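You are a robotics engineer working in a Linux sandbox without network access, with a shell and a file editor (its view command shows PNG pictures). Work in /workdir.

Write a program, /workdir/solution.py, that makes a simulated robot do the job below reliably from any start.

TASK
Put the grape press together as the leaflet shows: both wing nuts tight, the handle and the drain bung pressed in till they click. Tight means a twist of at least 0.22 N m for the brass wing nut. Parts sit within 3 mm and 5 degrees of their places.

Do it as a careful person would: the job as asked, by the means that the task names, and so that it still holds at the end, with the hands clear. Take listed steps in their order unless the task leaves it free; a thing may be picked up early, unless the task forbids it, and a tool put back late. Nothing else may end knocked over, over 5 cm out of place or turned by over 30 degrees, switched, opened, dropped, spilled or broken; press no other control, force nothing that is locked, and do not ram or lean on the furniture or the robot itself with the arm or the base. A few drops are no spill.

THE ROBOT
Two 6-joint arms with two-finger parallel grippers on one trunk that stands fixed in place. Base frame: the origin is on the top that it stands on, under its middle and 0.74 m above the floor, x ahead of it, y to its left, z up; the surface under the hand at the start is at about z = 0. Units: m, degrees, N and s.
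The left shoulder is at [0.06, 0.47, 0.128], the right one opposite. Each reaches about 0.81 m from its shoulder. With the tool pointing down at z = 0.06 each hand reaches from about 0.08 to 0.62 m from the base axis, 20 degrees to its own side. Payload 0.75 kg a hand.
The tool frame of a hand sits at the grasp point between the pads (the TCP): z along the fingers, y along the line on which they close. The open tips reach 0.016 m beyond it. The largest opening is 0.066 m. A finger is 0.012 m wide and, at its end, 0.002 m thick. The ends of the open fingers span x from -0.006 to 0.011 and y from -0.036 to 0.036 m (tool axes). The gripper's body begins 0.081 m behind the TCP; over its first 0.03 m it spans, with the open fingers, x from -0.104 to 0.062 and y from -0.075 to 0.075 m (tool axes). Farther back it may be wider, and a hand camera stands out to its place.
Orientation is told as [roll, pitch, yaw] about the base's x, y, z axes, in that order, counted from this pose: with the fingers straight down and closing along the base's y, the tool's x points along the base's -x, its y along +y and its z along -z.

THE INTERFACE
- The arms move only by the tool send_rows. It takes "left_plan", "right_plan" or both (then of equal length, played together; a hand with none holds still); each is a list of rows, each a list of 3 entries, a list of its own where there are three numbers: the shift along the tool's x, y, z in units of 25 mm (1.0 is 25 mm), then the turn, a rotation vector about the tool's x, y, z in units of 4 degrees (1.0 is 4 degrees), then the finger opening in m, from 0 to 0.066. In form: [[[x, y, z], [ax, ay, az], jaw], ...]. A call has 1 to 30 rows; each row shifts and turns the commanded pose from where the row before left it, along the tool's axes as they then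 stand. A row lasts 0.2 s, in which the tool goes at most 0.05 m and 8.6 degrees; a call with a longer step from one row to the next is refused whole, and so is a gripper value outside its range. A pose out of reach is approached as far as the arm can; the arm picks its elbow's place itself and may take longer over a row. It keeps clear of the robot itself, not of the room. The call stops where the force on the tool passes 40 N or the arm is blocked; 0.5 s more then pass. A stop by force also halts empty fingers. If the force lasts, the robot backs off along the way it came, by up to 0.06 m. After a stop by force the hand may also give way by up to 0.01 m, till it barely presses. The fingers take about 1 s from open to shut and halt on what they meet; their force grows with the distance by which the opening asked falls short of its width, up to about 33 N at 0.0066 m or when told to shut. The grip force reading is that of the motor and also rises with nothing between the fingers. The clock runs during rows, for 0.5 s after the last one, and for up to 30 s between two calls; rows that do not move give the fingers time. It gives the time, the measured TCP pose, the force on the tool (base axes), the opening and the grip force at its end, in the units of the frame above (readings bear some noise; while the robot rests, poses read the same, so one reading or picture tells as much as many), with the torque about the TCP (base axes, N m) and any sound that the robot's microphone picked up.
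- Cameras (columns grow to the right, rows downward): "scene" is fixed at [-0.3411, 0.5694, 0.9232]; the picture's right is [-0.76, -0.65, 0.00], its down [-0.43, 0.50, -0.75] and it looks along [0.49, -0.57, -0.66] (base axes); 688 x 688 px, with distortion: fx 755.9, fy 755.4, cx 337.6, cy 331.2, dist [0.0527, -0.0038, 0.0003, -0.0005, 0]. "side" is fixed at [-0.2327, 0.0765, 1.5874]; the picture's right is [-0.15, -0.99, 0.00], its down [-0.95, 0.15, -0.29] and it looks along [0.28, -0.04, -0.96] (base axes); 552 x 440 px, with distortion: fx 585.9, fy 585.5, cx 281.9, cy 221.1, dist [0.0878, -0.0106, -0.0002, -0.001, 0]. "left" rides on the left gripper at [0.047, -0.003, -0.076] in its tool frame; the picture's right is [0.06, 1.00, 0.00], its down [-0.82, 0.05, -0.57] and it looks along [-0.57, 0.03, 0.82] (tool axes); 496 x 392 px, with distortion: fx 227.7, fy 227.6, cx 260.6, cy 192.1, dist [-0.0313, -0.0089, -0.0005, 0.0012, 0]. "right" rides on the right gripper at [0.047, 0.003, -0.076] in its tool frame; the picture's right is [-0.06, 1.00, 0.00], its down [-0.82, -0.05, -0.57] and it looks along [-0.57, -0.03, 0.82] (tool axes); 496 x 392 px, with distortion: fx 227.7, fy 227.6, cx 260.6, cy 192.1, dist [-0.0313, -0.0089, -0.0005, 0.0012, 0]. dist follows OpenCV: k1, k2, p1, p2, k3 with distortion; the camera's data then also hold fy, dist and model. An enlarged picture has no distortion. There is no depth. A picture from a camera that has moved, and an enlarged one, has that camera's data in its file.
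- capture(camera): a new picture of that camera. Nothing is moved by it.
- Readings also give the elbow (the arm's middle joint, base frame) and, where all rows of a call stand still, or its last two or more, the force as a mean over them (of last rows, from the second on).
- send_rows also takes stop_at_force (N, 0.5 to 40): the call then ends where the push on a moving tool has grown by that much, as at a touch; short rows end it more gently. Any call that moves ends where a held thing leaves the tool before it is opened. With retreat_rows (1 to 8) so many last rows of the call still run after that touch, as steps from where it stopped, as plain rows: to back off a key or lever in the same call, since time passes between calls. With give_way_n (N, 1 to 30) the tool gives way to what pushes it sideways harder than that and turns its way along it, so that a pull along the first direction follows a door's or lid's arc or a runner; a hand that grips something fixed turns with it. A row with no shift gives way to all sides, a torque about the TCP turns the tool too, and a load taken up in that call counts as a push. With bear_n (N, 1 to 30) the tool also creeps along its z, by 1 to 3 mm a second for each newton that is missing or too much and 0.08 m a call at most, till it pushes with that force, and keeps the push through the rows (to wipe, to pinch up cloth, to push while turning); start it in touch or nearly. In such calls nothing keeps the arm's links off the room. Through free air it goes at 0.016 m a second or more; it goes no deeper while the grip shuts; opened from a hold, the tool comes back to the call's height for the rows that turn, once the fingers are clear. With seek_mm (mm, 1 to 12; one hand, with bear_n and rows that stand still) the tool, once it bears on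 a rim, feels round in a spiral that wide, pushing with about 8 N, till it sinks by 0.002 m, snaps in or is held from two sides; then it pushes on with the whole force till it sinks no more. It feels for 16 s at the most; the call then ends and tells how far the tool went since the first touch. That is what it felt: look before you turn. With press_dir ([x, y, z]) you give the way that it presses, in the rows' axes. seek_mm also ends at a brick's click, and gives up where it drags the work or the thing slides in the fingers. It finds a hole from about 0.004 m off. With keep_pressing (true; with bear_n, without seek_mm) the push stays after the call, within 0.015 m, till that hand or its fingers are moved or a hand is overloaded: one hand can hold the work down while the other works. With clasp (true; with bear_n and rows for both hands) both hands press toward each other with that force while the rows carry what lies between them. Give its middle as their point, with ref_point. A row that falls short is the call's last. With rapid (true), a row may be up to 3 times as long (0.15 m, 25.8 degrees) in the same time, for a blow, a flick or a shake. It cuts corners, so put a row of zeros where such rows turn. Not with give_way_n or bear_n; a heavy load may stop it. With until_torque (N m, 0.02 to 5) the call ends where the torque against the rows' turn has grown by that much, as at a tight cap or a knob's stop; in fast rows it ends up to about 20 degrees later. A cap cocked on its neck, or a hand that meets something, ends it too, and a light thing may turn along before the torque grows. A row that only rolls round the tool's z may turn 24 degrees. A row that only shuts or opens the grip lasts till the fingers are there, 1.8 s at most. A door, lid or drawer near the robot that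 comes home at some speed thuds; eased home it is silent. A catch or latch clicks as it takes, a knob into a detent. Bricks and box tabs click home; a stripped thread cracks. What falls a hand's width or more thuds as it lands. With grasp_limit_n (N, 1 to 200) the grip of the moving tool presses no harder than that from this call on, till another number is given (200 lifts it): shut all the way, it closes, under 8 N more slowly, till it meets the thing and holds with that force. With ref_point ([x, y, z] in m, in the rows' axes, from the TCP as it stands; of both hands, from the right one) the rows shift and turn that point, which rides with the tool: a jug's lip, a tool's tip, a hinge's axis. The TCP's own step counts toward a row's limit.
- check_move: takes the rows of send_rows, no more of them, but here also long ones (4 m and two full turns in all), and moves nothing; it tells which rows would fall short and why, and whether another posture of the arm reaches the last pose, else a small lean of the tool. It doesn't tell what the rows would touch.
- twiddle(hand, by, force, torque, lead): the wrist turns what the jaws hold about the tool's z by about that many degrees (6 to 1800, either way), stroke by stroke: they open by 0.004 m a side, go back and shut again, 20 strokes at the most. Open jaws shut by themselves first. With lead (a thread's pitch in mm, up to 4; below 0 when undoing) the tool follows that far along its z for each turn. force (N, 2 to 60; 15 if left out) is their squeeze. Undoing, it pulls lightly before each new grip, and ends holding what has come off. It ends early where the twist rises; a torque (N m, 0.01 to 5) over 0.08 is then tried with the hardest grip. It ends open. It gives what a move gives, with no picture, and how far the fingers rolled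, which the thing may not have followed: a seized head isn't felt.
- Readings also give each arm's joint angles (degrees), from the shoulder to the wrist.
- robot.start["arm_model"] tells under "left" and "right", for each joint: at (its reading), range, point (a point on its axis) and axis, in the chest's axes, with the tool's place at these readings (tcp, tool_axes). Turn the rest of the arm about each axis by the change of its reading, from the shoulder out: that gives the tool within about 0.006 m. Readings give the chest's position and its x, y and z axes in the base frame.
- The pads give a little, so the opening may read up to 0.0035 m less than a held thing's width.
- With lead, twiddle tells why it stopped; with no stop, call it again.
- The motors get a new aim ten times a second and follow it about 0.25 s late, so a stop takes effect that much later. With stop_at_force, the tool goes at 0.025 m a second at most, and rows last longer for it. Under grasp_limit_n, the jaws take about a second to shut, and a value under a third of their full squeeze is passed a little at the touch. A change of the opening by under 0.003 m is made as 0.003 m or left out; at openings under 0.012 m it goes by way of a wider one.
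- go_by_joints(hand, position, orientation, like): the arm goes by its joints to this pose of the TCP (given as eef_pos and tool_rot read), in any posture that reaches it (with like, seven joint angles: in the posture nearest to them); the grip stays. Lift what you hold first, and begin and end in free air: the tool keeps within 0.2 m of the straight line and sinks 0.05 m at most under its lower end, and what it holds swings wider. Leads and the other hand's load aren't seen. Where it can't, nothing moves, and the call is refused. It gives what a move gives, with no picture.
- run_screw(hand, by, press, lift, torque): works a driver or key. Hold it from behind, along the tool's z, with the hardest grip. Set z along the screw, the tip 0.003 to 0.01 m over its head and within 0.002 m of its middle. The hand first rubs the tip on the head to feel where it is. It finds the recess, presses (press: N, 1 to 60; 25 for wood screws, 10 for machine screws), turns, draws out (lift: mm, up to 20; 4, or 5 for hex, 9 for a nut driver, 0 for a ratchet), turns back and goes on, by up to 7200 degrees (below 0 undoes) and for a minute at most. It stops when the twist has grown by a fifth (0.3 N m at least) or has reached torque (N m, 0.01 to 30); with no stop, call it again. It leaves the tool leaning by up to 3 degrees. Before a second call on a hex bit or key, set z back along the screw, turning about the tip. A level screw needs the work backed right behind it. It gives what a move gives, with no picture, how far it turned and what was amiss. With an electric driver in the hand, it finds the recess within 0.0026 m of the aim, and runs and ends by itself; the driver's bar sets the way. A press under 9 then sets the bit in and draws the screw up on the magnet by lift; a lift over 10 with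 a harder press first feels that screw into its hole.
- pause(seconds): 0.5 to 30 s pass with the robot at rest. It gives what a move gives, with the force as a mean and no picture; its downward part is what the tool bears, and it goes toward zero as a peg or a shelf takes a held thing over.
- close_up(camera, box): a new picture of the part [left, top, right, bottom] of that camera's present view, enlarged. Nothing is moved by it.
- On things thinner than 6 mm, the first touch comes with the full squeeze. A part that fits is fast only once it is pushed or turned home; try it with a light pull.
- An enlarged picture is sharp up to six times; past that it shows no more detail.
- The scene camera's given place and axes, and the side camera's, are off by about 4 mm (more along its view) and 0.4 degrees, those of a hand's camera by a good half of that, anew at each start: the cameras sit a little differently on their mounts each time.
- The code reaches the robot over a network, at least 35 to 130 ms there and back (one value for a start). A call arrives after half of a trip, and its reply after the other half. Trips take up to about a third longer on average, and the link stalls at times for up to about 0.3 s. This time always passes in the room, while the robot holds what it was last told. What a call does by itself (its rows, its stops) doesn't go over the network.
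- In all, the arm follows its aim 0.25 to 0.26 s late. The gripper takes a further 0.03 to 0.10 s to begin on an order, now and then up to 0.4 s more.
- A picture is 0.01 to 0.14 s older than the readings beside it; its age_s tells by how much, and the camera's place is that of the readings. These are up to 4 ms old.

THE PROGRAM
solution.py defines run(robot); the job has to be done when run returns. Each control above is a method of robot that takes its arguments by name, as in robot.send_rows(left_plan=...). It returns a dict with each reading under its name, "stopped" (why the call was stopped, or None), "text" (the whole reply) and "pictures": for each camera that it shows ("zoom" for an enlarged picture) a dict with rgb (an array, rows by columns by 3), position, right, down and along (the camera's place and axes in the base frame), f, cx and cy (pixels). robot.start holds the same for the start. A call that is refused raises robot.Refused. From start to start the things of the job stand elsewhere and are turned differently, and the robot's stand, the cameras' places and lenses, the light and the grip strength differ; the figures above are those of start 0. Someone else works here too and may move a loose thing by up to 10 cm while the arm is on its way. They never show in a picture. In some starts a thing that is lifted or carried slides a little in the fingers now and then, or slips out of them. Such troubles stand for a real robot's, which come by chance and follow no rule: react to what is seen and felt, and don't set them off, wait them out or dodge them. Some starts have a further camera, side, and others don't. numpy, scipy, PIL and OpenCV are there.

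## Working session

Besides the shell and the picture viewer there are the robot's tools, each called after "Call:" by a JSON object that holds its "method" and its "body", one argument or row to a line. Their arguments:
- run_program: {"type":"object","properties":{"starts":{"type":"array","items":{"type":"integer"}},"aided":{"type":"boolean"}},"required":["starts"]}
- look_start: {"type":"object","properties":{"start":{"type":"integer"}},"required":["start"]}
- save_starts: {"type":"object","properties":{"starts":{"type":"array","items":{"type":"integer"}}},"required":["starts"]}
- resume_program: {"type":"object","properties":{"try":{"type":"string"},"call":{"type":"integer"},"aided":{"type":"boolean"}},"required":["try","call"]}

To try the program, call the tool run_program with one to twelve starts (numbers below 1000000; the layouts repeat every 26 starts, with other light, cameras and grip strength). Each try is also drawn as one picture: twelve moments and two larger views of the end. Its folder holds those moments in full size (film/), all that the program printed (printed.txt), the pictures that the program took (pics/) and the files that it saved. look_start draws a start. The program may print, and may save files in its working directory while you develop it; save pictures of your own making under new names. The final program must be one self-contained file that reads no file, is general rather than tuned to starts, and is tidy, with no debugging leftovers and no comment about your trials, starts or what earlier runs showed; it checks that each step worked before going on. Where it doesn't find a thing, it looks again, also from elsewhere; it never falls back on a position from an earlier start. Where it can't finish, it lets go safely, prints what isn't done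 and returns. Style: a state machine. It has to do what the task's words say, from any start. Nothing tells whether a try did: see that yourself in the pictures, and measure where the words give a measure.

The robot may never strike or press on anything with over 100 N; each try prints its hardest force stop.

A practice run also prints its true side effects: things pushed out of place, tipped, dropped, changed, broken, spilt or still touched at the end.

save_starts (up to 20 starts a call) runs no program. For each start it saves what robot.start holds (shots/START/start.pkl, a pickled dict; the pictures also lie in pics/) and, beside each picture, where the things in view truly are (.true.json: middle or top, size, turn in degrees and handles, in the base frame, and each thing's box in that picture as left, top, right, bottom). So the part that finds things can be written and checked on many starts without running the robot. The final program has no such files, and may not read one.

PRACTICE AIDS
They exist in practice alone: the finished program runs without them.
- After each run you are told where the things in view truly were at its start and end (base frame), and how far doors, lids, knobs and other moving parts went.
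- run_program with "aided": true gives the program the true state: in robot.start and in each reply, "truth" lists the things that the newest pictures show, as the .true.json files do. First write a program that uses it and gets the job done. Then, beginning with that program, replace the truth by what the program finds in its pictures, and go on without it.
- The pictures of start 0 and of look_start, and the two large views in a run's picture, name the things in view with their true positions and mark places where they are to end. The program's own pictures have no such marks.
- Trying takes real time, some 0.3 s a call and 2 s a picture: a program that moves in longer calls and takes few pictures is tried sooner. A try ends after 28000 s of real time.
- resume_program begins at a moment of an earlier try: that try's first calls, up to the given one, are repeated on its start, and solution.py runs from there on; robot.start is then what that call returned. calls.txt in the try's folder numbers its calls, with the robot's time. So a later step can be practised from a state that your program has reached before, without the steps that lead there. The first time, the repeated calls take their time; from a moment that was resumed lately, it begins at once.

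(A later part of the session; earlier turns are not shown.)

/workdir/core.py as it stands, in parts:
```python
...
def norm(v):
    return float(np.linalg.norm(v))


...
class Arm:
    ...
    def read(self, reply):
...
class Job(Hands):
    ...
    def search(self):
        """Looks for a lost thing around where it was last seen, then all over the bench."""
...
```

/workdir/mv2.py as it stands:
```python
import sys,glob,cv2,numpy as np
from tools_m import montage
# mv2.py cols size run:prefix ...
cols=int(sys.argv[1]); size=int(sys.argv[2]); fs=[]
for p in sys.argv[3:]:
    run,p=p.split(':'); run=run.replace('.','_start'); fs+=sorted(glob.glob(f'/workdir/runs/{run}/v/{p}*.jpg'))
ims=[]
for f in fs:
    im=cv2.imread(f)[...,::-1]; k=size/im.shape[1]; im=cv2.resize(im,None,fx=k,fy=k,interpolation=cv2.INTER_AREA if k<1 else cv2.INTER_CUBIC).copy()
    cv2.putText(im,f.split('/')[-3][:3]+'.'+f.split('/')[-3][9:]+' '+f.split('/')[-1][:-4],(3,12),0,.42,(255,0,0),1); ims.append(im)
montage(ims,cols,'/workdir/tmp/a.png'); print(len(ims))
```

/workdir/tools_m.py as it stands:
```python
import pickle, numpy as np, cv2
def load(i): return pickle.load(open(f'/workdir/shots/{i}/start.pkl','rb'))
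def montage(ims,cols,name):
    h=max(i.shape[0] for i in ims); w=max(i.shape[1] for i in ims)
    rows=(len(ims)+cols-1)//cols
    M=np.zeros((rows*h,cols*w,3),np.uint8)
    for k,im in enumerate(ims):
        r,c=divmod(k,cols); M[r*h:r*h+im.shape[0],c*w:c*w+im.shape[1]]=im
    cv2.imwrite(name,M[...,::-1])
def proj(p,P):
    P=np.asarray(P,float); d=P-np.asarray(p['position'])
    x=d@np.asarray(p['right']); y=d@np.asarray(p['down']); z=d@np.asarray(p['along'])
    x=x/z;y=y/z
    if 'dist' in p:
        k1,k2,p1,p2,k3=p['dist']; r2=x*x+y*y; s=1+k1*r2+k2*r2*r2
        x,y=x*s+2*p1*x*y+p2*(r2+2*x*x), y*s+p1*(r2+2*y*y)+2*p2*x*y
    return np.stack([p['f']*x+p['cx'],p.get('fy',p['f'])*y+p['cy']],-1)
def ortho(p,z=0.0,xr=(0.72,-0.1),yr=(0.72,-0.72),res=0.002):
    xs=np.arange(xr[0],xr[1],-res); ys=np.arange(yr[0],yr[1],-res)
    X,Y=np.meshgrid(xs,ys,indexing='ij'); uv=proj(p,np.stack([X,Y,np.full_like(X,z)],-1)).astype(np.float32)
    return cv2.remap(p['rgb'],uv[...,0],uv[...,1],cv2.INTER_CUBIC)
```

View /workdir/tmp/a.png

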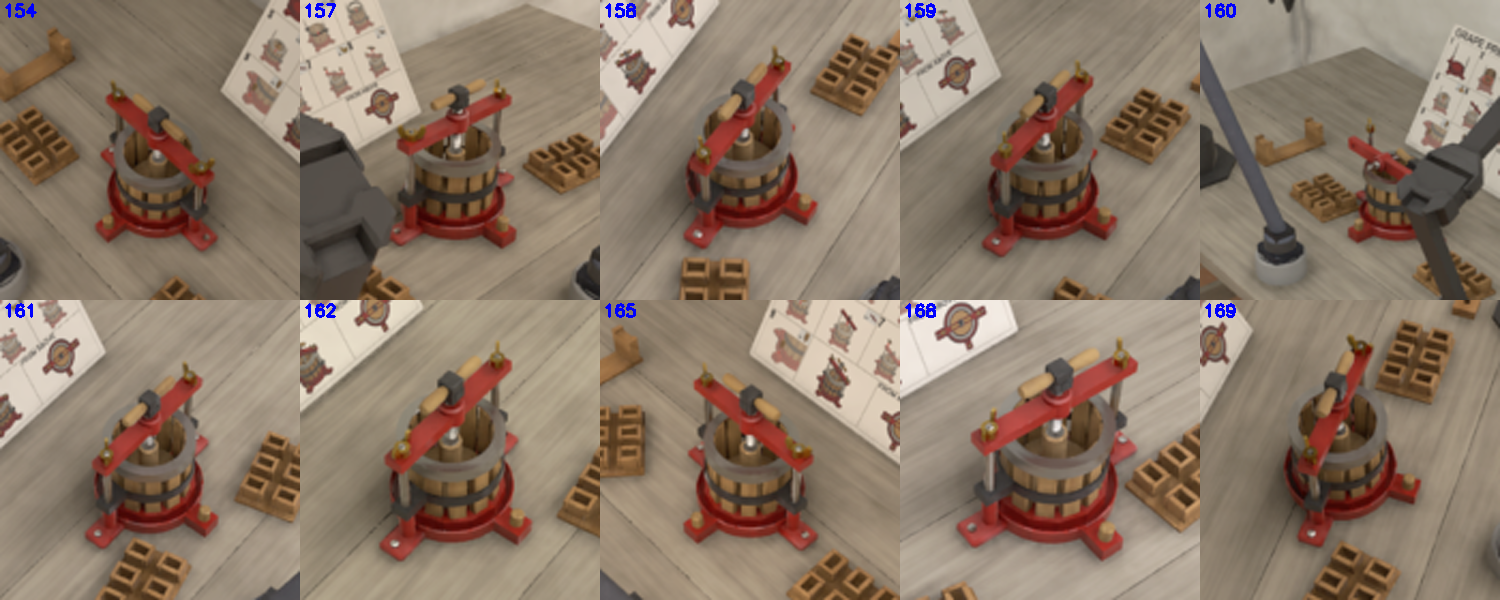

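```bash
cd /workdir && ./lg 053_start160 150 | awk '/== beam/{f=1} f' | head -32; tail -4 runs/053_start160/log.txt | cut -c1-150; ./py mv2.py 4 380 053.160:0502_hold 053.160:0511_hold 053.160:0516_base 053.160:0521_hold 053.160:0523_hold 053.160:0527_hold 053.160:0533_snap_held1 053.160:0558_refit; ls runs/053_start160/v | awk -F_ '$1>=490 && $1<=530' | grep jpg | tr '\n' ' '
```

```text
487 926 == beam left grip 12 4.60 [ 0.39  0.49 -0.  ] [ 0.3  -0.    0.12]
491 938 refit beam [-1.6 4.9 -1.5|0.9 -0.8 -0.8] 0.67 570
493 942 at [0.1 0.4 2.7|0.1 -0.4 0.1] q [ -17.15   20.32  103.02   34.86   94.54 -143.46]
495 945 shut [0.5 0.4 0.5|0.0 -0.2 -0.1] 9.70 33.10
498 953 hold beam [2.2 -0.3 -3.0|0.0 1.0 -0.3] 0.66 668 w 9.70
500 955 base [0.3 0.4 0.2|-0.0 0.0 0.0] 0.20 52
503 965 unsettled [-0.8 -2.2 5.4|-0.1 -0.2 -0.1] [-0.7 -1.9 0.2|-0.0 -0.1 -0.0] [-1.3 -2.0 -1.6|0.2 -0.1 -0.3] [-1.7 -1.3 -3.0|0.2 -0.1 -0.1] [ 0.01  
503 965 over [-1.6 -0.9 29.2|0.2 -0.1 -0.1]
504 968 gate [-1.9 -2.1 -2.4|-0.2 -0.1 0.1]
505 968 hold beam [0.0 -0.7 -0.0|0.6 0.2 -0.1] 0.65 665 w 9.70
506 975 sway [-0.9 -3.7 -2.6|-0.2 -0.4 -0.0]
507 975 hold beam [0.4 -0.6 -0.6|0.0 0.5 -0.4] 0.65 664 w 9.70
508 982 sway [-0.7 -2.4 -2.8|-0.0 -0.7 0.3]
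509 982 hold beam [0.2 -0.2 -1.7|0.1 0.5 -0.3] 0.65 664 w 9.70
510 989 sway [0.4 -4.2 -2.2|-0.3 -0.6 0.1]
511 989 hold beam [0.7 0.1 -1.4|0.0 1.0 0.0] 0.65 662 w 9.70
514 993 hold beam [-0.1 0.7 0.8|-0.3 -0.1 0.4] 0.66 665 w 9.70
516 995 base [0.7 0.1 0.8|0.0 0.1 -0.0] 0.22 60
519 1002 over [0.4 1.0 30.9|0.4 -0.1 -0.1]
520 1005 gate [0.7 0.8 -2.2|-0.1 -0.5 0.1]
521 1005 hold beam [0.0 -0.7 0.2|0.6 -0.0 -0.1] 0.65 666 w 9.70
522 1012 sway [-1.1 -0.3 -8.5|1.3 0.1 -0.4]
523 1012 hold beam [-2.5 2.8 4.2|-2.2 -3.3 0.8] 0.65 671 w 9.90
524 1019 sway [-2.5 -1.1 -11.3|1.6 0.3 -0.5]
525 1019 hold beam [-4.2 4.6 5.0|-3.6 -5.4 1.1] 0.64 664 w 10.30
526 1026 sway [-2.0 -1.8 -11.7|1.2 0.4 -0.6]
527 1026 hold beam [-2.6 5.7 2.5|-4.6 -4.0 1.1] 0.64 634 w 10.60
529 1033 !! send_rows stopped in row 21 (left hand): the held thing left the tool; cmd=meas [] [64.9, 87.3] 
530 1034 SETBACK insert beam stopped in row 21 (left hand): the held thing left the tool; ['travel', 'follow', 'track']
533 1035 snap held left [0.29 0.02 0.29] w 0.00
537 1038 snap recover left [0.26 0.02 0.32] w 8.00
551 1063 search beam [] near [0.29 0.02 0.29]
1366 2445 18 [-0.5  -1.03 -7.12] [ 0.2  0.6 23.6]
1369 2449 refit bung [0.0 0.5 -6.4|3.0 -0.0 -0.3] 0.72 366
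1369 2449 seated [-0.5 2.2 1.7|3.6 -0.4 0.1] high 2.22 True
1372 2458 END 20 cpu 192.58
7
0491_refit_beam.jpg 0498_hold_beam.jpg 0500_base.jpg 0505_hold_beam.jpg 0507_hold_beam.jpg 0509_hold_beam.jpg 0511_hold_beam.jpg 0514_hold_beam.jpg 0516_base.jpg 0521_hold_beam.jpg 0523_hold_beam.jpg 0525_hold_beam.jpg 0527_hold_beam.jpg 
```

View /workdir/tmp/a.png

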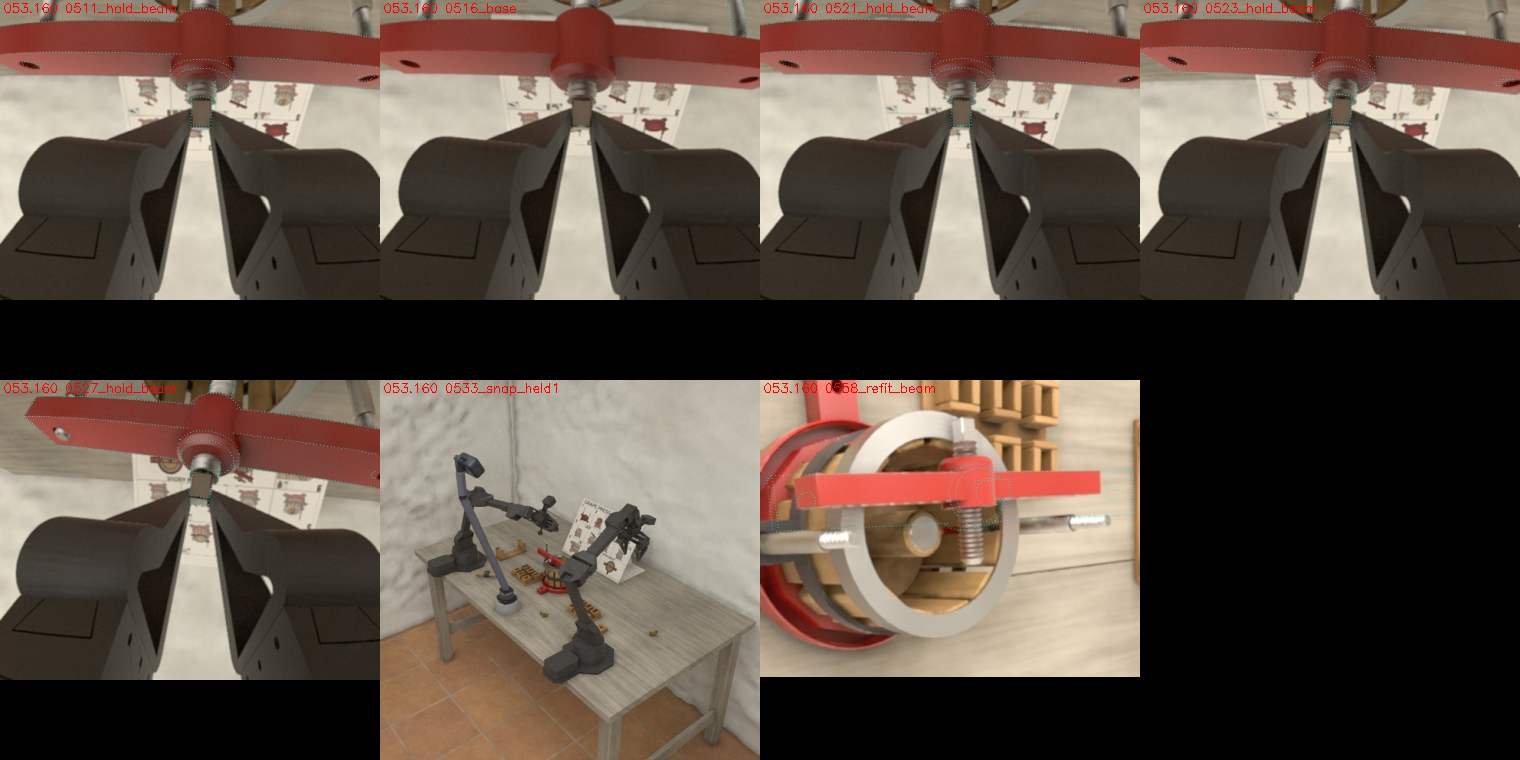

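```bash
cd /workdir && cat > tmp/st1.py <<'E'
import glob,re,sys
name=sys.argv[1]
for d in sorted(glob.glob('/workdir/runs/0[45][0-9]_start*')):
    r=int(d.split('/')[-1][:3])
    if r<48 or r in(50,51): continue
    try: L=open(d+'/log.txt').read().split('\n')
    except: continue
    for i,l in enumerate(L):
        if ' == '+name in l:
            j=next((k for k in range(i+1,len(L)) if ' == ' in L[k] or ' share ' in L[k]),len(L)); B=L[i:j]
            s=int(d.split('start')[1]); m=re.search(r'(left|right) grip (\d+) ([\d.]+)',l)
            base=[re.search(r'\] ([\d.]+) (\d+)',x).groups() for x in B if re.match(r'\d+ \d+ base',x)]
            print(r,s,'L%d'%(s%26),m.group(1)[0],m.group(2),m.group(3),'sways',sum(' sway ' in x for x in B),'base',' '.join('%s/%s'%b for b in base),'SB' if any('SETBACK' in x for x in B) else '')
E
./py tmp/st1.py beam
```

```text
48 102 L24 r 11 1.55 sways 0 base 0.36/76 
48 103 L25 l 12 3.98 sways 0 base 0.25/60 
48 78 L0 r 9 0.74 sways 2 base 0.40/133 0.46/123 
48 82 L4 l 12 4.26 sways 0 base 0.29/79 
48 84 L6 r 8 0.30 sways 0 base 0.48/142 
48 87 L9 l 9 0.70 sways 0 base 0.33/142 
48 90 L12 r 10 0.83 sways 0 base 0.41/117 
48 91 L13 r 11 2.41 sways 1 base 0.31/102 
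49 105 L1 l 12 6.79 sways 0 base 0.27/93 
49 106 L2 r 10 0.83 sways 0 base  SB
49 106 L2 r 11 1.61 sways 1 base 0.36/98 
49 107 L3 r 9 0.78 sways 0 base 0.38/149 
49 109 L5 r 9 0.75 sways 0 base 0.39/154 
49 111 L7 r 11 1.36 sways 1 base 0.34/83 
49 112 L8 r 9 0.77 sways 0 base 0.42/143 
49 114 L10 r 10 0.83 sways 0 base 0.39/137 
49 115 L11 r 12 5.52 sways 1 base 0.30/82 
49 118 L14 l 12 3.68 sways 3 base 0.25/55 0.17/50 
49 120 L16 l 10 0.78 sways 0 base 0.46/119 
52 145 L15 r 11 1.52 sways 1 base 0.32/79 
52 147 L17 l 12 5.06 sways 1 base 0.31/61 
52 148 L18 l 12 4.29 sways 1 base 0.26/41 
52 149 L19 l 9 0.79 sways 1 base 0.41/147 
52 150 L20 l 6 1.55 sways 1 base 0.32/79 
52 151 L21 l 9 0.67 sways 0 base 0.42/138 
52 152 L22 l 10 0.78 sways 0 base 0.44/132 
52 153 L23 l 9 0.71 sways 0 base 0.39/143 
52 155 L25 l 12 3.93 sways 1 base 0.23/58 
52 156 L0 r 9 0.73 sways 1 base 0.37/142 
53 154 L24 r 11 2.41 sways 1 base 0.33/79 
53 157 L1 l 12 6.51 sways 0 base 0.27/66 
53 158 L2 r 10 0.83 sways 1 base 0.34/128 
53 159 L3 r 9 0.76 sways 0 base 0.40/136 
53 160 L4 l 12 4.60 sways 6 base 0.20/52 0.22/60 SB
53 161 L5 r 9 0.76 sways 1 base 0.46/132 
53 162 L6 r 8 0.30 sways 1 base 0.50/149 
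53 165 L9 l 9 0.74 sways 0 base 0.41/142 
53 168 L12 r 10 0.83 sways 0 base 0.34/127 
53 169 L13 r 11 2.41 sways 0 base 0.37/97 
```

```bash
cd /workdir && cat > tmp/st2.py <<'E'
import glob,re,sys
name=sys.argv[1]; rows=[]
for d in sorted(glob.glob('/workdir/runs/0[45][0-9]_start*')):
    r=int(d.split('/')[-1][:3])
    if r<49 or r in(50,51): continue
    try: L=open(d+'/log.txt').read().split('\n')
    except: continue
    for i,l in enumerate(L):
        if ' == '+name in l:
            j=next((k for k in range(i+1,len(L)) if ' == ' in L[k] or ' share ' in L[k]),len(L)); B=L[i:j]
            s=int(d.split('start')[1]); m=re.search(r'(left|right) grip (\d+) ([\d.]+)',l)
            g=lambda key:[re.search(r'\[[^]]*\]',x).group(0) for x in B if re.match(r'\d+ \d+ '+key,x)]
            H=[[float(v) for v in re.split('[ |]',x[1:-1])] for x in g('hold')[1:]]
            rows.append((int(m.group(2)),s,m.group(1)[0],'sw',len(g('sway')),'gate',g('gate')[:1],'seated',g('seated')[:1],'turn %.1f'%max([abs(h[3])+abs(h[4]) for h in H] or [0])))
for r in sorted(rows): print(*r)
E
./py tmp/st2.py beam | tr -d "'"; sed -n '/def sway_to/,/^    def /p;/def strain/,/^    def /p' src/e_arm.py
```

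```text
6 150 l sw 1 gate [[0.0 -0.0 0.5|-0.6 -0.3 0.2]] seated [[1.5 0.2 -0.9|-0.2 -1.2 0.0]] turn 6.4
8 162 r sw 1 gate [[0.9 1.4 -0.1|0.6 -0.6 0.1]] seated [[1.0 0.3 -1.9|0.5 0.0 -0.1]] turn 1.1
9 107 r sw 0 gate [[0.8 1.3 -4.4|0.0 -0.3 0.3]] seated [[1.5 1.3 -1.6|0.2 -0.8 0.2]] turn 0.2
9 109 r sw 0 gate [[0.1 1.0 -2.4|0.2 0.0 -0.2]] seated [[0.0 1.3 -1.4|0.2 -0.9 -0.1]] turn 0.4
9 112 r sw 0 gate [[0.8 -0.1 -3.3|0.2 -0.2 0.0]] seated [[1.4 0.1 -1.1|0.1 -0.7 0.1]] turn 0.0
9 149 l sw 1 gate [[-0.1 0.7 -0.4|-0.2 -0.1 -0.2]] seated [[1.4 0.2 -0.5|-0.0 -0.4 0.2]] turn 1.5
9 151 l sw 0 gate [[0.9 -0.1 -4.7|0.2 -0.0 -0.1]] seated [[1.4 0.3 -1.0|-0.0 -0.5 0.2]] turn 0.2
9 153 l sw 0 gate [[-0.4 0.5 -5.8|0.3 0.0 -0.1]] seated [[1.1 -0.9 -1.8|-0.1 -1.0 0.0]] turn 0.0
9 156 r sw 1 gate [[0.8 0.9 -1.0|0.3 -0.3 -0.2]] seated [[2.2 -0.3 -2.0|0.2 -0.3 0.2]] turn 2.3
9 159 r sw 0 gate [[0.4 -0.2 -4.6|0.1 -0.1 0.0]] seated [[0.7 1.6 -2.2|0.1 -1.1 0.5]] turn 0.1
9 161 r sw 1 gate [[1.4 0.5 -0.9|0.6 -0.4 -0.3]] seated [[0.4 1.2 -1.2|0.4 -1.1 0.0]] turn 3.4
9 165 l sw 0 gate [[0.4 -0.5 -2.9|-0.1 -0.2 0.1]] seated [[1.8 0.6 -2.0|0.2 -0.7 0.2]] turn 0.2
10 106 r sw 0 gate [] seated [] turn 0.0
10 114 r sw 0 gate [[1.0 -1.3 -4.9|-0.1 -0.1 -0.2]] seated [[1.0 -0.6 -0.6|-0.1 -0.1 0.1]] turn 1.1
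10 120 l sw 0 gate [[0.0 1.0 -5.6|0.3 -0.1 0.1]] seated [[1.3 0.5 -1.1|0.1 -0.6 0.2]] turn 1.8
10 152 l sw 0 gate [[0.3 -0.3 -4.5|-0.1 0.0 0.1]] seated [[1.2 0.4 -1.0|0.1 -0.7 0.1]] turn 1.4
10 158 r sw 1 gate [[1.4 -0.0 -2.5|0.1 -0.3 -0.1]] seated [[2.1 -0.9 -3.2|-0.5 0.0 -0.2]] turn 4.6
10 168 r sw 0 gate [[1.6 -0.7 -3.2|-0.2 -0.2 -0.0]] seated [[1.2 -0.4 -2.3|-0.0 0.8 -0.1]] turn 1.6
11 106 r sw 1 gate [[2.0 1.8 0.2|0.3 -0.6 0.3]] seated [[0.8 -0.3 -0.7|-0.1 0.6 -0.0]] turn 2.9
11 111 r sw 1 gate [[-0.0 2.3 -0.5|0.5 -0.3 0.6]] seated [[0.1 -0.1 -1.3|-1.3 0.4 -0.5]] turn 4.4
11 145 r sw 1 gate [[0.8 -0.2 -1.3|0.0 -0.2 -0.1]] seated [[2.3 -1.1 -3.2|-0.5 0.0 -0.5]] turn 2.0
11 154 r sw 1 gate [[0.9 -1.7 -2.1|-0.2 -0.2 0.0]] seated [[2.5 -1.4 -4.3|-0.8 -0.5 -0.5]] turn 3.6
11 169 r sw 0 gate [[1.0 0.3 -3.5|0.0 0.0 -0.1]] seated [[0.4 2.1 -0.8|0.3 0.3 0.1]] turn 0.1
12 105 l sw 0 gate [[1.3 1.0 -5.1|0.7 -0.2 -0.1]] seated [[-0.2 1.0 -1.2|0.1 0.5 0.1]] turn 0.7
12 115 r sw 1 gate [[0.9 0.8 -3.2|0.2 -0.2 0.0]] seated [[1.0 0.0 -1.5|-0.1 -0.2 0.2]] turn 2.9
12 118 l sw 3 gate [[0.4 -3.3 0.0|-0.2 -0.7 -0.3]] seated [[0.7 1.7 -1.6|-0.0 0.3 0.4]] turn 2.4
12 147 l sw 1 gate [[0.6 -0.5 -2.7|-0.2 -0.2 0.0]] seated [[0.1 -0.9 -0.7|-0.3 -0.3 0.0]] turn 3.5
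12 148 l sw 1 gate [[1.6 -0.6 -2.5|-0.4 -0.5 0.2]] seated [[1.2 -0.3 -1.0|-0.4 -0.1 0.3]] turn 6.2
12 155 l sw 1 gate [[1.3 -0.3 -2.4|0.1 -0.5 0.2]] seated [[2.7 -1.0 -4.5|-0.8 -0.1 -0.8]] turn 4.2
12 157 l sw 0 gate [[-0.3 1.0 -5.6|0.3 -0.2 -0.1]] seated [[0.0 1.4 -1.7|0.2 0.1 0.2]] turn 0.8
12 160 l sw 6 gate [[-1.9 -2.1 -2.4|-0.2 -0.1 0.1]] seated [] turn 9.0
    def strain(self, q, mass=0.0):
        """How awkward a posture is: stretched, overloaded, folded, near a limit, or with a straight or twisted wrist."""
        margin = np.minimum(q - self.offsets - JOINT_MIN, JOINT_MAX - q + self.offsets).min()
        excess = np.array([(least_bend(mass) - q[2]) / DEG / (13 - 12 * mass), (shoulder_torque(q, mass) - 9.6) / 0.5,
                           (q[2] / DEG - 138) / 12, (12 - margin / DEG) / 6, (28 - abs(q[4]) / DEG) / 12,
                           (abs(q[3]) / DEG - 50) / 70])
        return float((np.maximum(excess, 0) ** 2).sum())

    def posture_near(self, T, q, within=40 * DEG):
    def sway_to(self, T, point, sway, twist=0.0, turning=0.13, rows=28, period=7):
        """A short move to T, during which a point in the tool's axes swings by `sway` and twists to and fro.

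        The direction of the swing turns, so that the point crosses its middle from all sides.
        """
        J = self.jacobian(self.q, place(self.tool, point))[[0, 1, 2, 5]] * np.array([1, 1, 0.5, 0.1])[:, None]
        share = J.T * np.array([1, 0.002, 0.5, 1, 1, 1])[:, None]
        phase = np.arange(rows + 1) * 2 * math.pi / period
        size = np.interp(np.linspace(0, 1, rows + 1), [0, 0.1, 0.85, 1], [0, 0.7, 1.2, 0])
        way = np.sin(phase) * np.exp(1j * (turning * phase + np.random.uniform(0, 6.3)))
        wanted = size * np.array([sway * way.real, sway * way.imag, 0 * phase, 0.1 * twist * np.sin(0.62 * phase)])
        swaying = share @ np.linalg.solve(J @ share + 1e-4 * np.eye(4), wanted)
        self.track(self.solve(T, self.q) + swaying.T, learn=False, sinking=True, relax=False)

    def track(self, marks, learn=True, relax=True, sinking=False, **options):
```

```bash
cd /workdir && ./lg 053_start159 170 | grep -B7 -A3 SETBACK | grep -v ' hold ' | cut -c1-170 | head -70; echo; ./sb 053_start169 4 3 150 | tail -22
```

```text
337 658 seated [-0.4 -0.1 0.1|-0.1 -0.2 0.2] high 0.09 False
337 658 share [('l', 0, np.float64(5.8))]
337 658 == eared hoop left grip 2 5.85 [ 0.41  0.12 -0.  ] [ 0.29 -0.1   0.12]
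340 666 refit eared hoop [-0.2 1.3 -1.5|0.1 0.4 0.1] 0.69 700
342 670 at [1.4 0.1 0.5|0.1 -0.3 -0.0] q [-45.53  16.86 115.41  41.02  31.76 -75.6 ]
344 673 shut [-0.0 -0.6 0.1|-0.1 0.1 0.1] 42.10 32.60
346 678 !! send_rows stopped in row 6 (left hand): the held thing left the tool; cmd=meas [] [95.9, 87.2] 
347 679 SETBACK insert eared hoop stopped in row 6 (left hand): the held thing left the tool;  ['travel', 'follow', 'track']
350 680 snap held left [0.44 0.17 0.19] w 0.00
354 683 snap recover left [0.41 0.18 0.22] w 7.90
368 702 search eared hoop [(0.62, array([0.44, 0.14, 0.01]), array([-0.,  0.,  1.]))] near [0.44 0.17 0.19]
370 706 refit eared hoop [0.4 0.4 -1.4|0.0 0.3 -0.1] 0.65 700 0.65
371 709 share [('l', 0, 99)]
371 709 == relay eared hoop left grip 5 0.91 [0.44 0.14 0.  ] [0.31 0.12 0.  ]
373 715 refit eared hoop [0.3 0.8 -1.5|0.1 0.1 0.2] 0.67 700
375 719 at [-1.7 1.8 -3.7|0.5 0.2 0.1] q [-52.08  43.12  65.06  13.16  64.08 -57.79]
379 725 shut [0.1 0.0 -0.3|-0.0 -0.0 -0.1] 42.10 32.50
380 727 !! send_rows stopped in row 6 (left hand): the held thing left the tool; cmd=meas [] [62.5, 87.2] 
381 728 SETBACK take eared hoop stopped in row 6 (left hand): the held thing left the tool;  ['grasp', 'line', 'follow']
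384 729 snap held left [0.44 0.05 0.06] w 0.00
388 732 snap recover left [0.43 0.05 0.1 ] w 7.90
402 757 search eared hoop [(0.63, array([0.44, 0.14, 0.01]), array([-0., -0.,  1.]))] near [0.44 0.05 0.06]
404 761 refit eared hoop [-0.5 0.6 -1.3|0.1 0.5 -0.0] 0.64 700 0.64 0.63
405 764 share [('l', 0, 99)]
405 764 == relay eared hoop left grip 5 0.94 [0.44 0.14 0.  ] [0.31 0.12 0.  ]
407 770 refit eared hoop [4.6 -1.3 0.8|-0.6 -0.2 0.7] 0.06 700 0.08
407 770 SETBACK take eared hoop the eared hoop is not where it was ['grasp', 'refit']
411 774 snap recover left [0.42 0.05 0.11] w 63.70
425 795 search eared hoop [(0.62, array([0.41, 0.06, 0.01]), array([-0.,  0.,  1.]))] near [0.44 0.14 0.01]
427 799 refit eared hoop [0.1 0.5 -1.6|0.1 0.6 -0.2] 0.62 700 0.62
--
760 1400 refit wing nut [-0.1 -0.0 -0.1|0.1 -0.1 1.0] 0.72 632
760 1400 tight 0.40 [-0.7 0.1 -0.4|0.3 -0.6 0.0]
761 1402 share [('l', 0, 99)]
761 1402 == relay handle left grip 3 0.62 [ 0.47  0.3  -0.  ] [ 0.1  -0.09  0.  ]
764 1412 refit handle [3.1 -1.9 -5.5|-0.4 -1.1 0.7] 0.28 417 0.45
765 1414 unsettled [-5.5 -3.0 11.9|-0.4 -0.6 -0.3] [2.7 -1.6 0.9|-0.1 -0.2 -0.3] [-0.07 -0.18  0.29  0.07 -0.01 -0.27] [-0.05 -0.03  0.04 -0.06  0.13  0.13]
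766 1416 !! send_rows stopped in row 7 (left hand): F 46 N ; cmd=meas [] [89.3, 87.4] 
767 1416 SETBACK take handle stopped in row 7 (left hand): the force on the tool passed i ['grasp', 'line', 'follow']
771 1420 snap recover left [0.47 0.28 0.08] w 47.90
771 1420 share [('r', 0, 99)]
771 1420 SETBACK choose handle no way to take the handle []
775 1423 snap recover left [0.46 0.27 0.12] w 56.20
789 1443 search handle [(0.72, array([0.47, 0.3 , 0.01]), array([ 0.97, -0.23,  0.  ])), (0.6, array([0.47, 0.3 , 0.01]), array([-0.,  0., -1.])), (0.6, array([0.46, 0.3 
791 1446 refit handle [1.6 0.9 -3.5|-0.5 -0.7 -0.7] 0.55 384 0.56 0.42 0.38 0.44

578 1011 down 5.21
581 1015 share [('l', 0, (2.4)), ('r', 0, (0.1))]
581 1015 == left wing nut left grip 5 2.36 [ 0.1  -0.03  0.  ] [0.29 0.04 0.18]
585 1028 refit wing nut [-5.8 9.1 2.5|-0.2 -0.3 3.4] 0.38 379 0.34 0.39 0.68 0.68 0.71 0.46 0.52 0.42 0.39
585 1028 SETBACK take left wing nut the wing nut lies another way ['grasp']
--
704 1244 tight 0.33 [0.7 1.1 -1.3|0.7 0.4 -0.0]
705 1246 share [('r', 0, (0.1))]
705 1246 == right wing nut right grip 0 0.10 [ 0.02 -0.22  0.  ] [ 0.29 -0.14  0.18]
708 1255 refit wing nut [0.1 0.3 -0.1|0.0 0.0 0.5] 0.00 509 0.00 0.00 0.00 0.01 0.00 0.00 0.01 0.00 0.00
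708 1255 SETBACK take right wing nut the wing nut is not where it was ['grasp', 'refit']
--
845 1510 at [-0.9 -0.0 1.0|0.1 0.0 -0.2] q [-16.06   4.14 132.47  23.8   55.96 -75.21]
849 1515 shut [-0.1 -0.8 0.6|-0.2 -0.1 -0.1] 14.70 32.60
851 1517 hold handle [0.6 0.3 -1.2|-0.7 0.1 1.2] 0.58 309 w 14.70
852 1522 ?? send_rows ["left hand out of reach, approached as far as the arm can: row 20 (row 20: the arm can't take that pose from this posture; shor
853 1523 SETBACK put_down handle out of reach ['go', 'travel', 'follow']
```

```bash
cd /workdir && cat > tmp/st3.py <<'E'
import glob,re,sys,numpy as np,collections
out=collections.defaultdict(list)
for d in sorted(glob.glob('/workdir/runs/0[45][0-9]_start*')):
    r=int(d.split('/')[-1][:3])
    if r<49 or r in(50,51): continue
    try: L=open(d+'/log.txt').read().split('\n')
    except: continue
    name=None; seq=None
    def close():
        global seq
        if seq and len(seq)>2: out[name].append((d[-3:],[round(float(np.linalg.norm(v)),1) for v in np.cumsum(seq,0)]))
        seq=None
    last=None
    for l in L:
        w=l.split(' ')
        if len(w)<3: continue
        if w[2]=='==': close(); name=' '.join(w[3:5])
        elif w[2]=='gate': close(); seq=[]; last=None
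        elif w[2]=='hold' and seq is not None and w[0]!=last:
            seq.append([float(v) for v in re.search(r'\|([^]]*)\]',l).group(1).split()]); last=w[0]
        elif w[2] in('down','above','base','refit','over'): close()
for k,v in out.items(): print(k,v)
E
./py tmp/st3.py
```

```text
left wing [('109', [0.2, 8.8, 8.6]), ('159', [0.3, 3.4, 3.2]), ('162', [10.2, 9.8, 9.7]), ('162', [0.7, 1.9, 2.5]), ('162', [8.5, 7.5, 7.9, 7.9, 7.8])]
right wing [('111', [0.5, 10.0, 10.2]), ('148', [1.2, 9.7, 9.5]), ('150', [0.8, 10.0, 11.3, 11.3, 11.5]), ('150', [0.5, 2.5, 2.4]), ('152', [0.9, 1.2, 3.8, 3.7, 3.9]), ('155', [1.1, 3.4, 3.1]), ('155', [0.5, 6.5, 6.4]), ('155', [9.2, 20.5, 12.3, 12.3, 12.1]), ('155', [1.0, 4.7, 4.9]), ('165', [0.5, 0.9, 1.7]), ('165', [0.5, 0.9, 11.8, 11.8, 12.0]), ('165', [0.2, 5.9, 5.8])]
beam left [('118', [1.1, 3.5, 5.1, 6.0, 6.0]), ('160', [0.6, 1.0, 1.6, 2.4, 2.2]), ('160', [0.6, 3.7, 10.3, 16.3])]
eared hoop [('147', [0.2, 2.8, 4.9, 5.9, 5.4]), ('147', [0.4, 2.9, 2.2]), ('150', [0.3, 1.0, 1.6, 0.8, 0.6]), ('150', [0.3, 1.1, 0.6]), ('153', [0.8, 1.6, 2.6, 4.0, 2.7]), ('153', [0.9, 2.1, 3.1, 3.9, 1.2]), ('153', [0.8, 2.4, 3.6, 4.4, 2.1]), ('153', [0.1, 0.6, 1.2, 1.8, 1.0, 1.0, 1.2]), ('160', [0.2, 4.5, 10.1, 8.5])]
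handle left [('149', [0.5, 1.0, 3.6]), ('165', [0.1, 0.6, 1.1, 1.7])]
handle right [('169', [0.1, 0.3, 0.5, 0.5, 0.4])]
```

```bash
cd /workdir && sed -i 's/np.linalg.norm(v)/np.linalg.norm(v[[0,2]])/' tmp/st3.py && ./py tmp/st3.py | grep -v wing; ./lg 053_start162 120 | awk '/== left wing/{f=1} f' | head -60 | grep -v 'hold' | head -40
```

```text
beam left [('118', [0.2, 0.4, 0.7, 1.1, 0.9]), ('160', [0.6, 0.8, 1.1, 1.1, 0.6]), ('160', [0.6, 1.7, 5.5, 10.2])]
eared hoop [('147', [0.1, 1.2, 1.9, 2.3, 0.5]), ('147', [0.4, 2.2, 0.6]), ('150', [0.3, 1.0, 1.6, 0.8, 0.6]), ('150', [0.3, 1.1, 0.2]), ('153', [0.8, 1.6, 2.3, 3.2, 1.1]), ('153', [0.8, 2.1, 3.0, 3.7, 0.9]), ('153', [0.8, 2.4, 3.5, 4.4, 1.8]), ('153', [0.1, 0.6, 1.1, 1.8, 1.0, 1.0, 1.2]), ('160', [0.2, 2.0, 5.5, 1.6])]
handle left [('149', [0.5, 0.9, 1.1]), ('165', [0.1, 0.4, 0.7, 1.1])]
handle right [('169', [0.1, 0.3, 0.4, 0.4, 0.4])]
525 959 == left wing nut right grip 6 4.31 [ 0.36 -0.24 -0.  ] [ 0.3  -0.06  0.18]
527 965 refit wing nut [-0.1 -0.5 0.6|0.2 0.0 -0.4] 0.83 362
529 969 at [2.1 0.5 1.4|0.2 -0.1 -0.0] q [ 27.66  20.35 105.43  19.87  65.07  51.67]
532 973 shut [0.1 0.2 0.8|-0.0 0.1 -0.1] 39.50 33.40
537 983 base [-0.4 0.8 -2.7|0.3 0.3 -0.2] 0.71 208
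540 987 over [-0.2 -0.1 11.4|0.4 -0.3 -0.2]
541 989 gate [0.3 1.9 1.9|0.8 -0.3 0.2]
544 996 sway [-0.6 0.5 -3.3|-0.4 0.3 0.2]
546 998 more [-0.6 -0.5 -2.8|0.0 0.3 -0.1]
551 1004 base [-0.2 -0.8 -2.0|-0.2 0.2 -0.3] 0.69 380
552 1006 over [-0.1 -0.4 8.7|-0.1 -0.1 -0.1]
553 1008 gate [-0.3 -0.5 -2.5|0.1 0.1 0.1]
555 1010 more [-0.4 -0.6 -2.5|0.5 -0.0 -0.0]
556 1016 sway [-0.4 -0.7 -2.8|-0.4 0.2 0.5]
558 1018 more [-0.4 -0.7 -2.1|0.7 0.0 -0.3]
563 1024 base [-0.9 -0.4 -2.3|-0.1 0.4 -0.3] 0.71 354
567 1030 over [1.4 0.3 10.2|0.2 -0.0 -0.2]
568 1032 gate [1.2 3.3 3.3|1.1 -0.4 -0.3]
570 1039 sway [-1.6 -0.3 -4.4|-0.7 0.4 0.3]
572 1041 more [-1.8 -0.8 -2.6|0.1 0.3 0.0]
575 1045 replan 0.00
575 1045 aside 0.39 [ 0.31 -0.33  0.  ]
580 1056 down 3.28
583 1060 share [('r', 0, np.float64(1.3)), ('r', 0, np.float64(0.1))]
583 1060 == left wing nut right grip 2 1.35 [ 0.31 -0.33  0.  ] [ 0.3  -0.06  0.18]
585 1066 refit wing nut [1.0 1.0 0.4|-0.1 -0.0 0.5] 0.75 497
586 1068 at [-0.1 -0.3 -0.0|-0.0 -0.1 -0.1] q [ 26.75   0.18 132.61   4.84  45.49 112.99]
587 1070 shut [-0.0 0.3 0.1|0.0 -0.1 -0.1] 39.50 33.40
593 1085 base [0.3 -0.7 0.7|-0.3 0.2 -0.0] 0.66 260
594 1087 over [0.1 -0.5 9.3|0.2 -0.2 0.1]
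595 1088 gate [0.1 -0.8 -2.1|-0.0 -0.1 -0.2]
597 1090 more [0.1 -1.4 -5.3|0.1 -0.0 -0.1]
603 1101 refit wing nut [-0.3 0.7 -0.8|-0.1 0.6 2.4] 0.72 654
603 1101 nut [0.7 -0.5 7.3|-0.1 0.6 0.0]
607 1110 rolled 179 twist 0.06 [5.9 8.8 9.2] w 39.50 q3 61.84
610 1113 refit wing nut [-0.0 0.2 -0.7|-0.2 1.4 0.3] 0.74 658
610 1113 nut [0.7 -0.3 6.6|-0.1 0.9 0.0]
614 1123 rolled 180 twist 0.08 [-1.3  0.6  0.9] w 39.40 q3 62.11
617 1126 refit wing nut [-0.1 0.0 -0.8|-0.3 1.6 1.5] 0.76 666
617 1126 nut [0.6 -0.2 5.8|-0.2 0.8 0.0]
```

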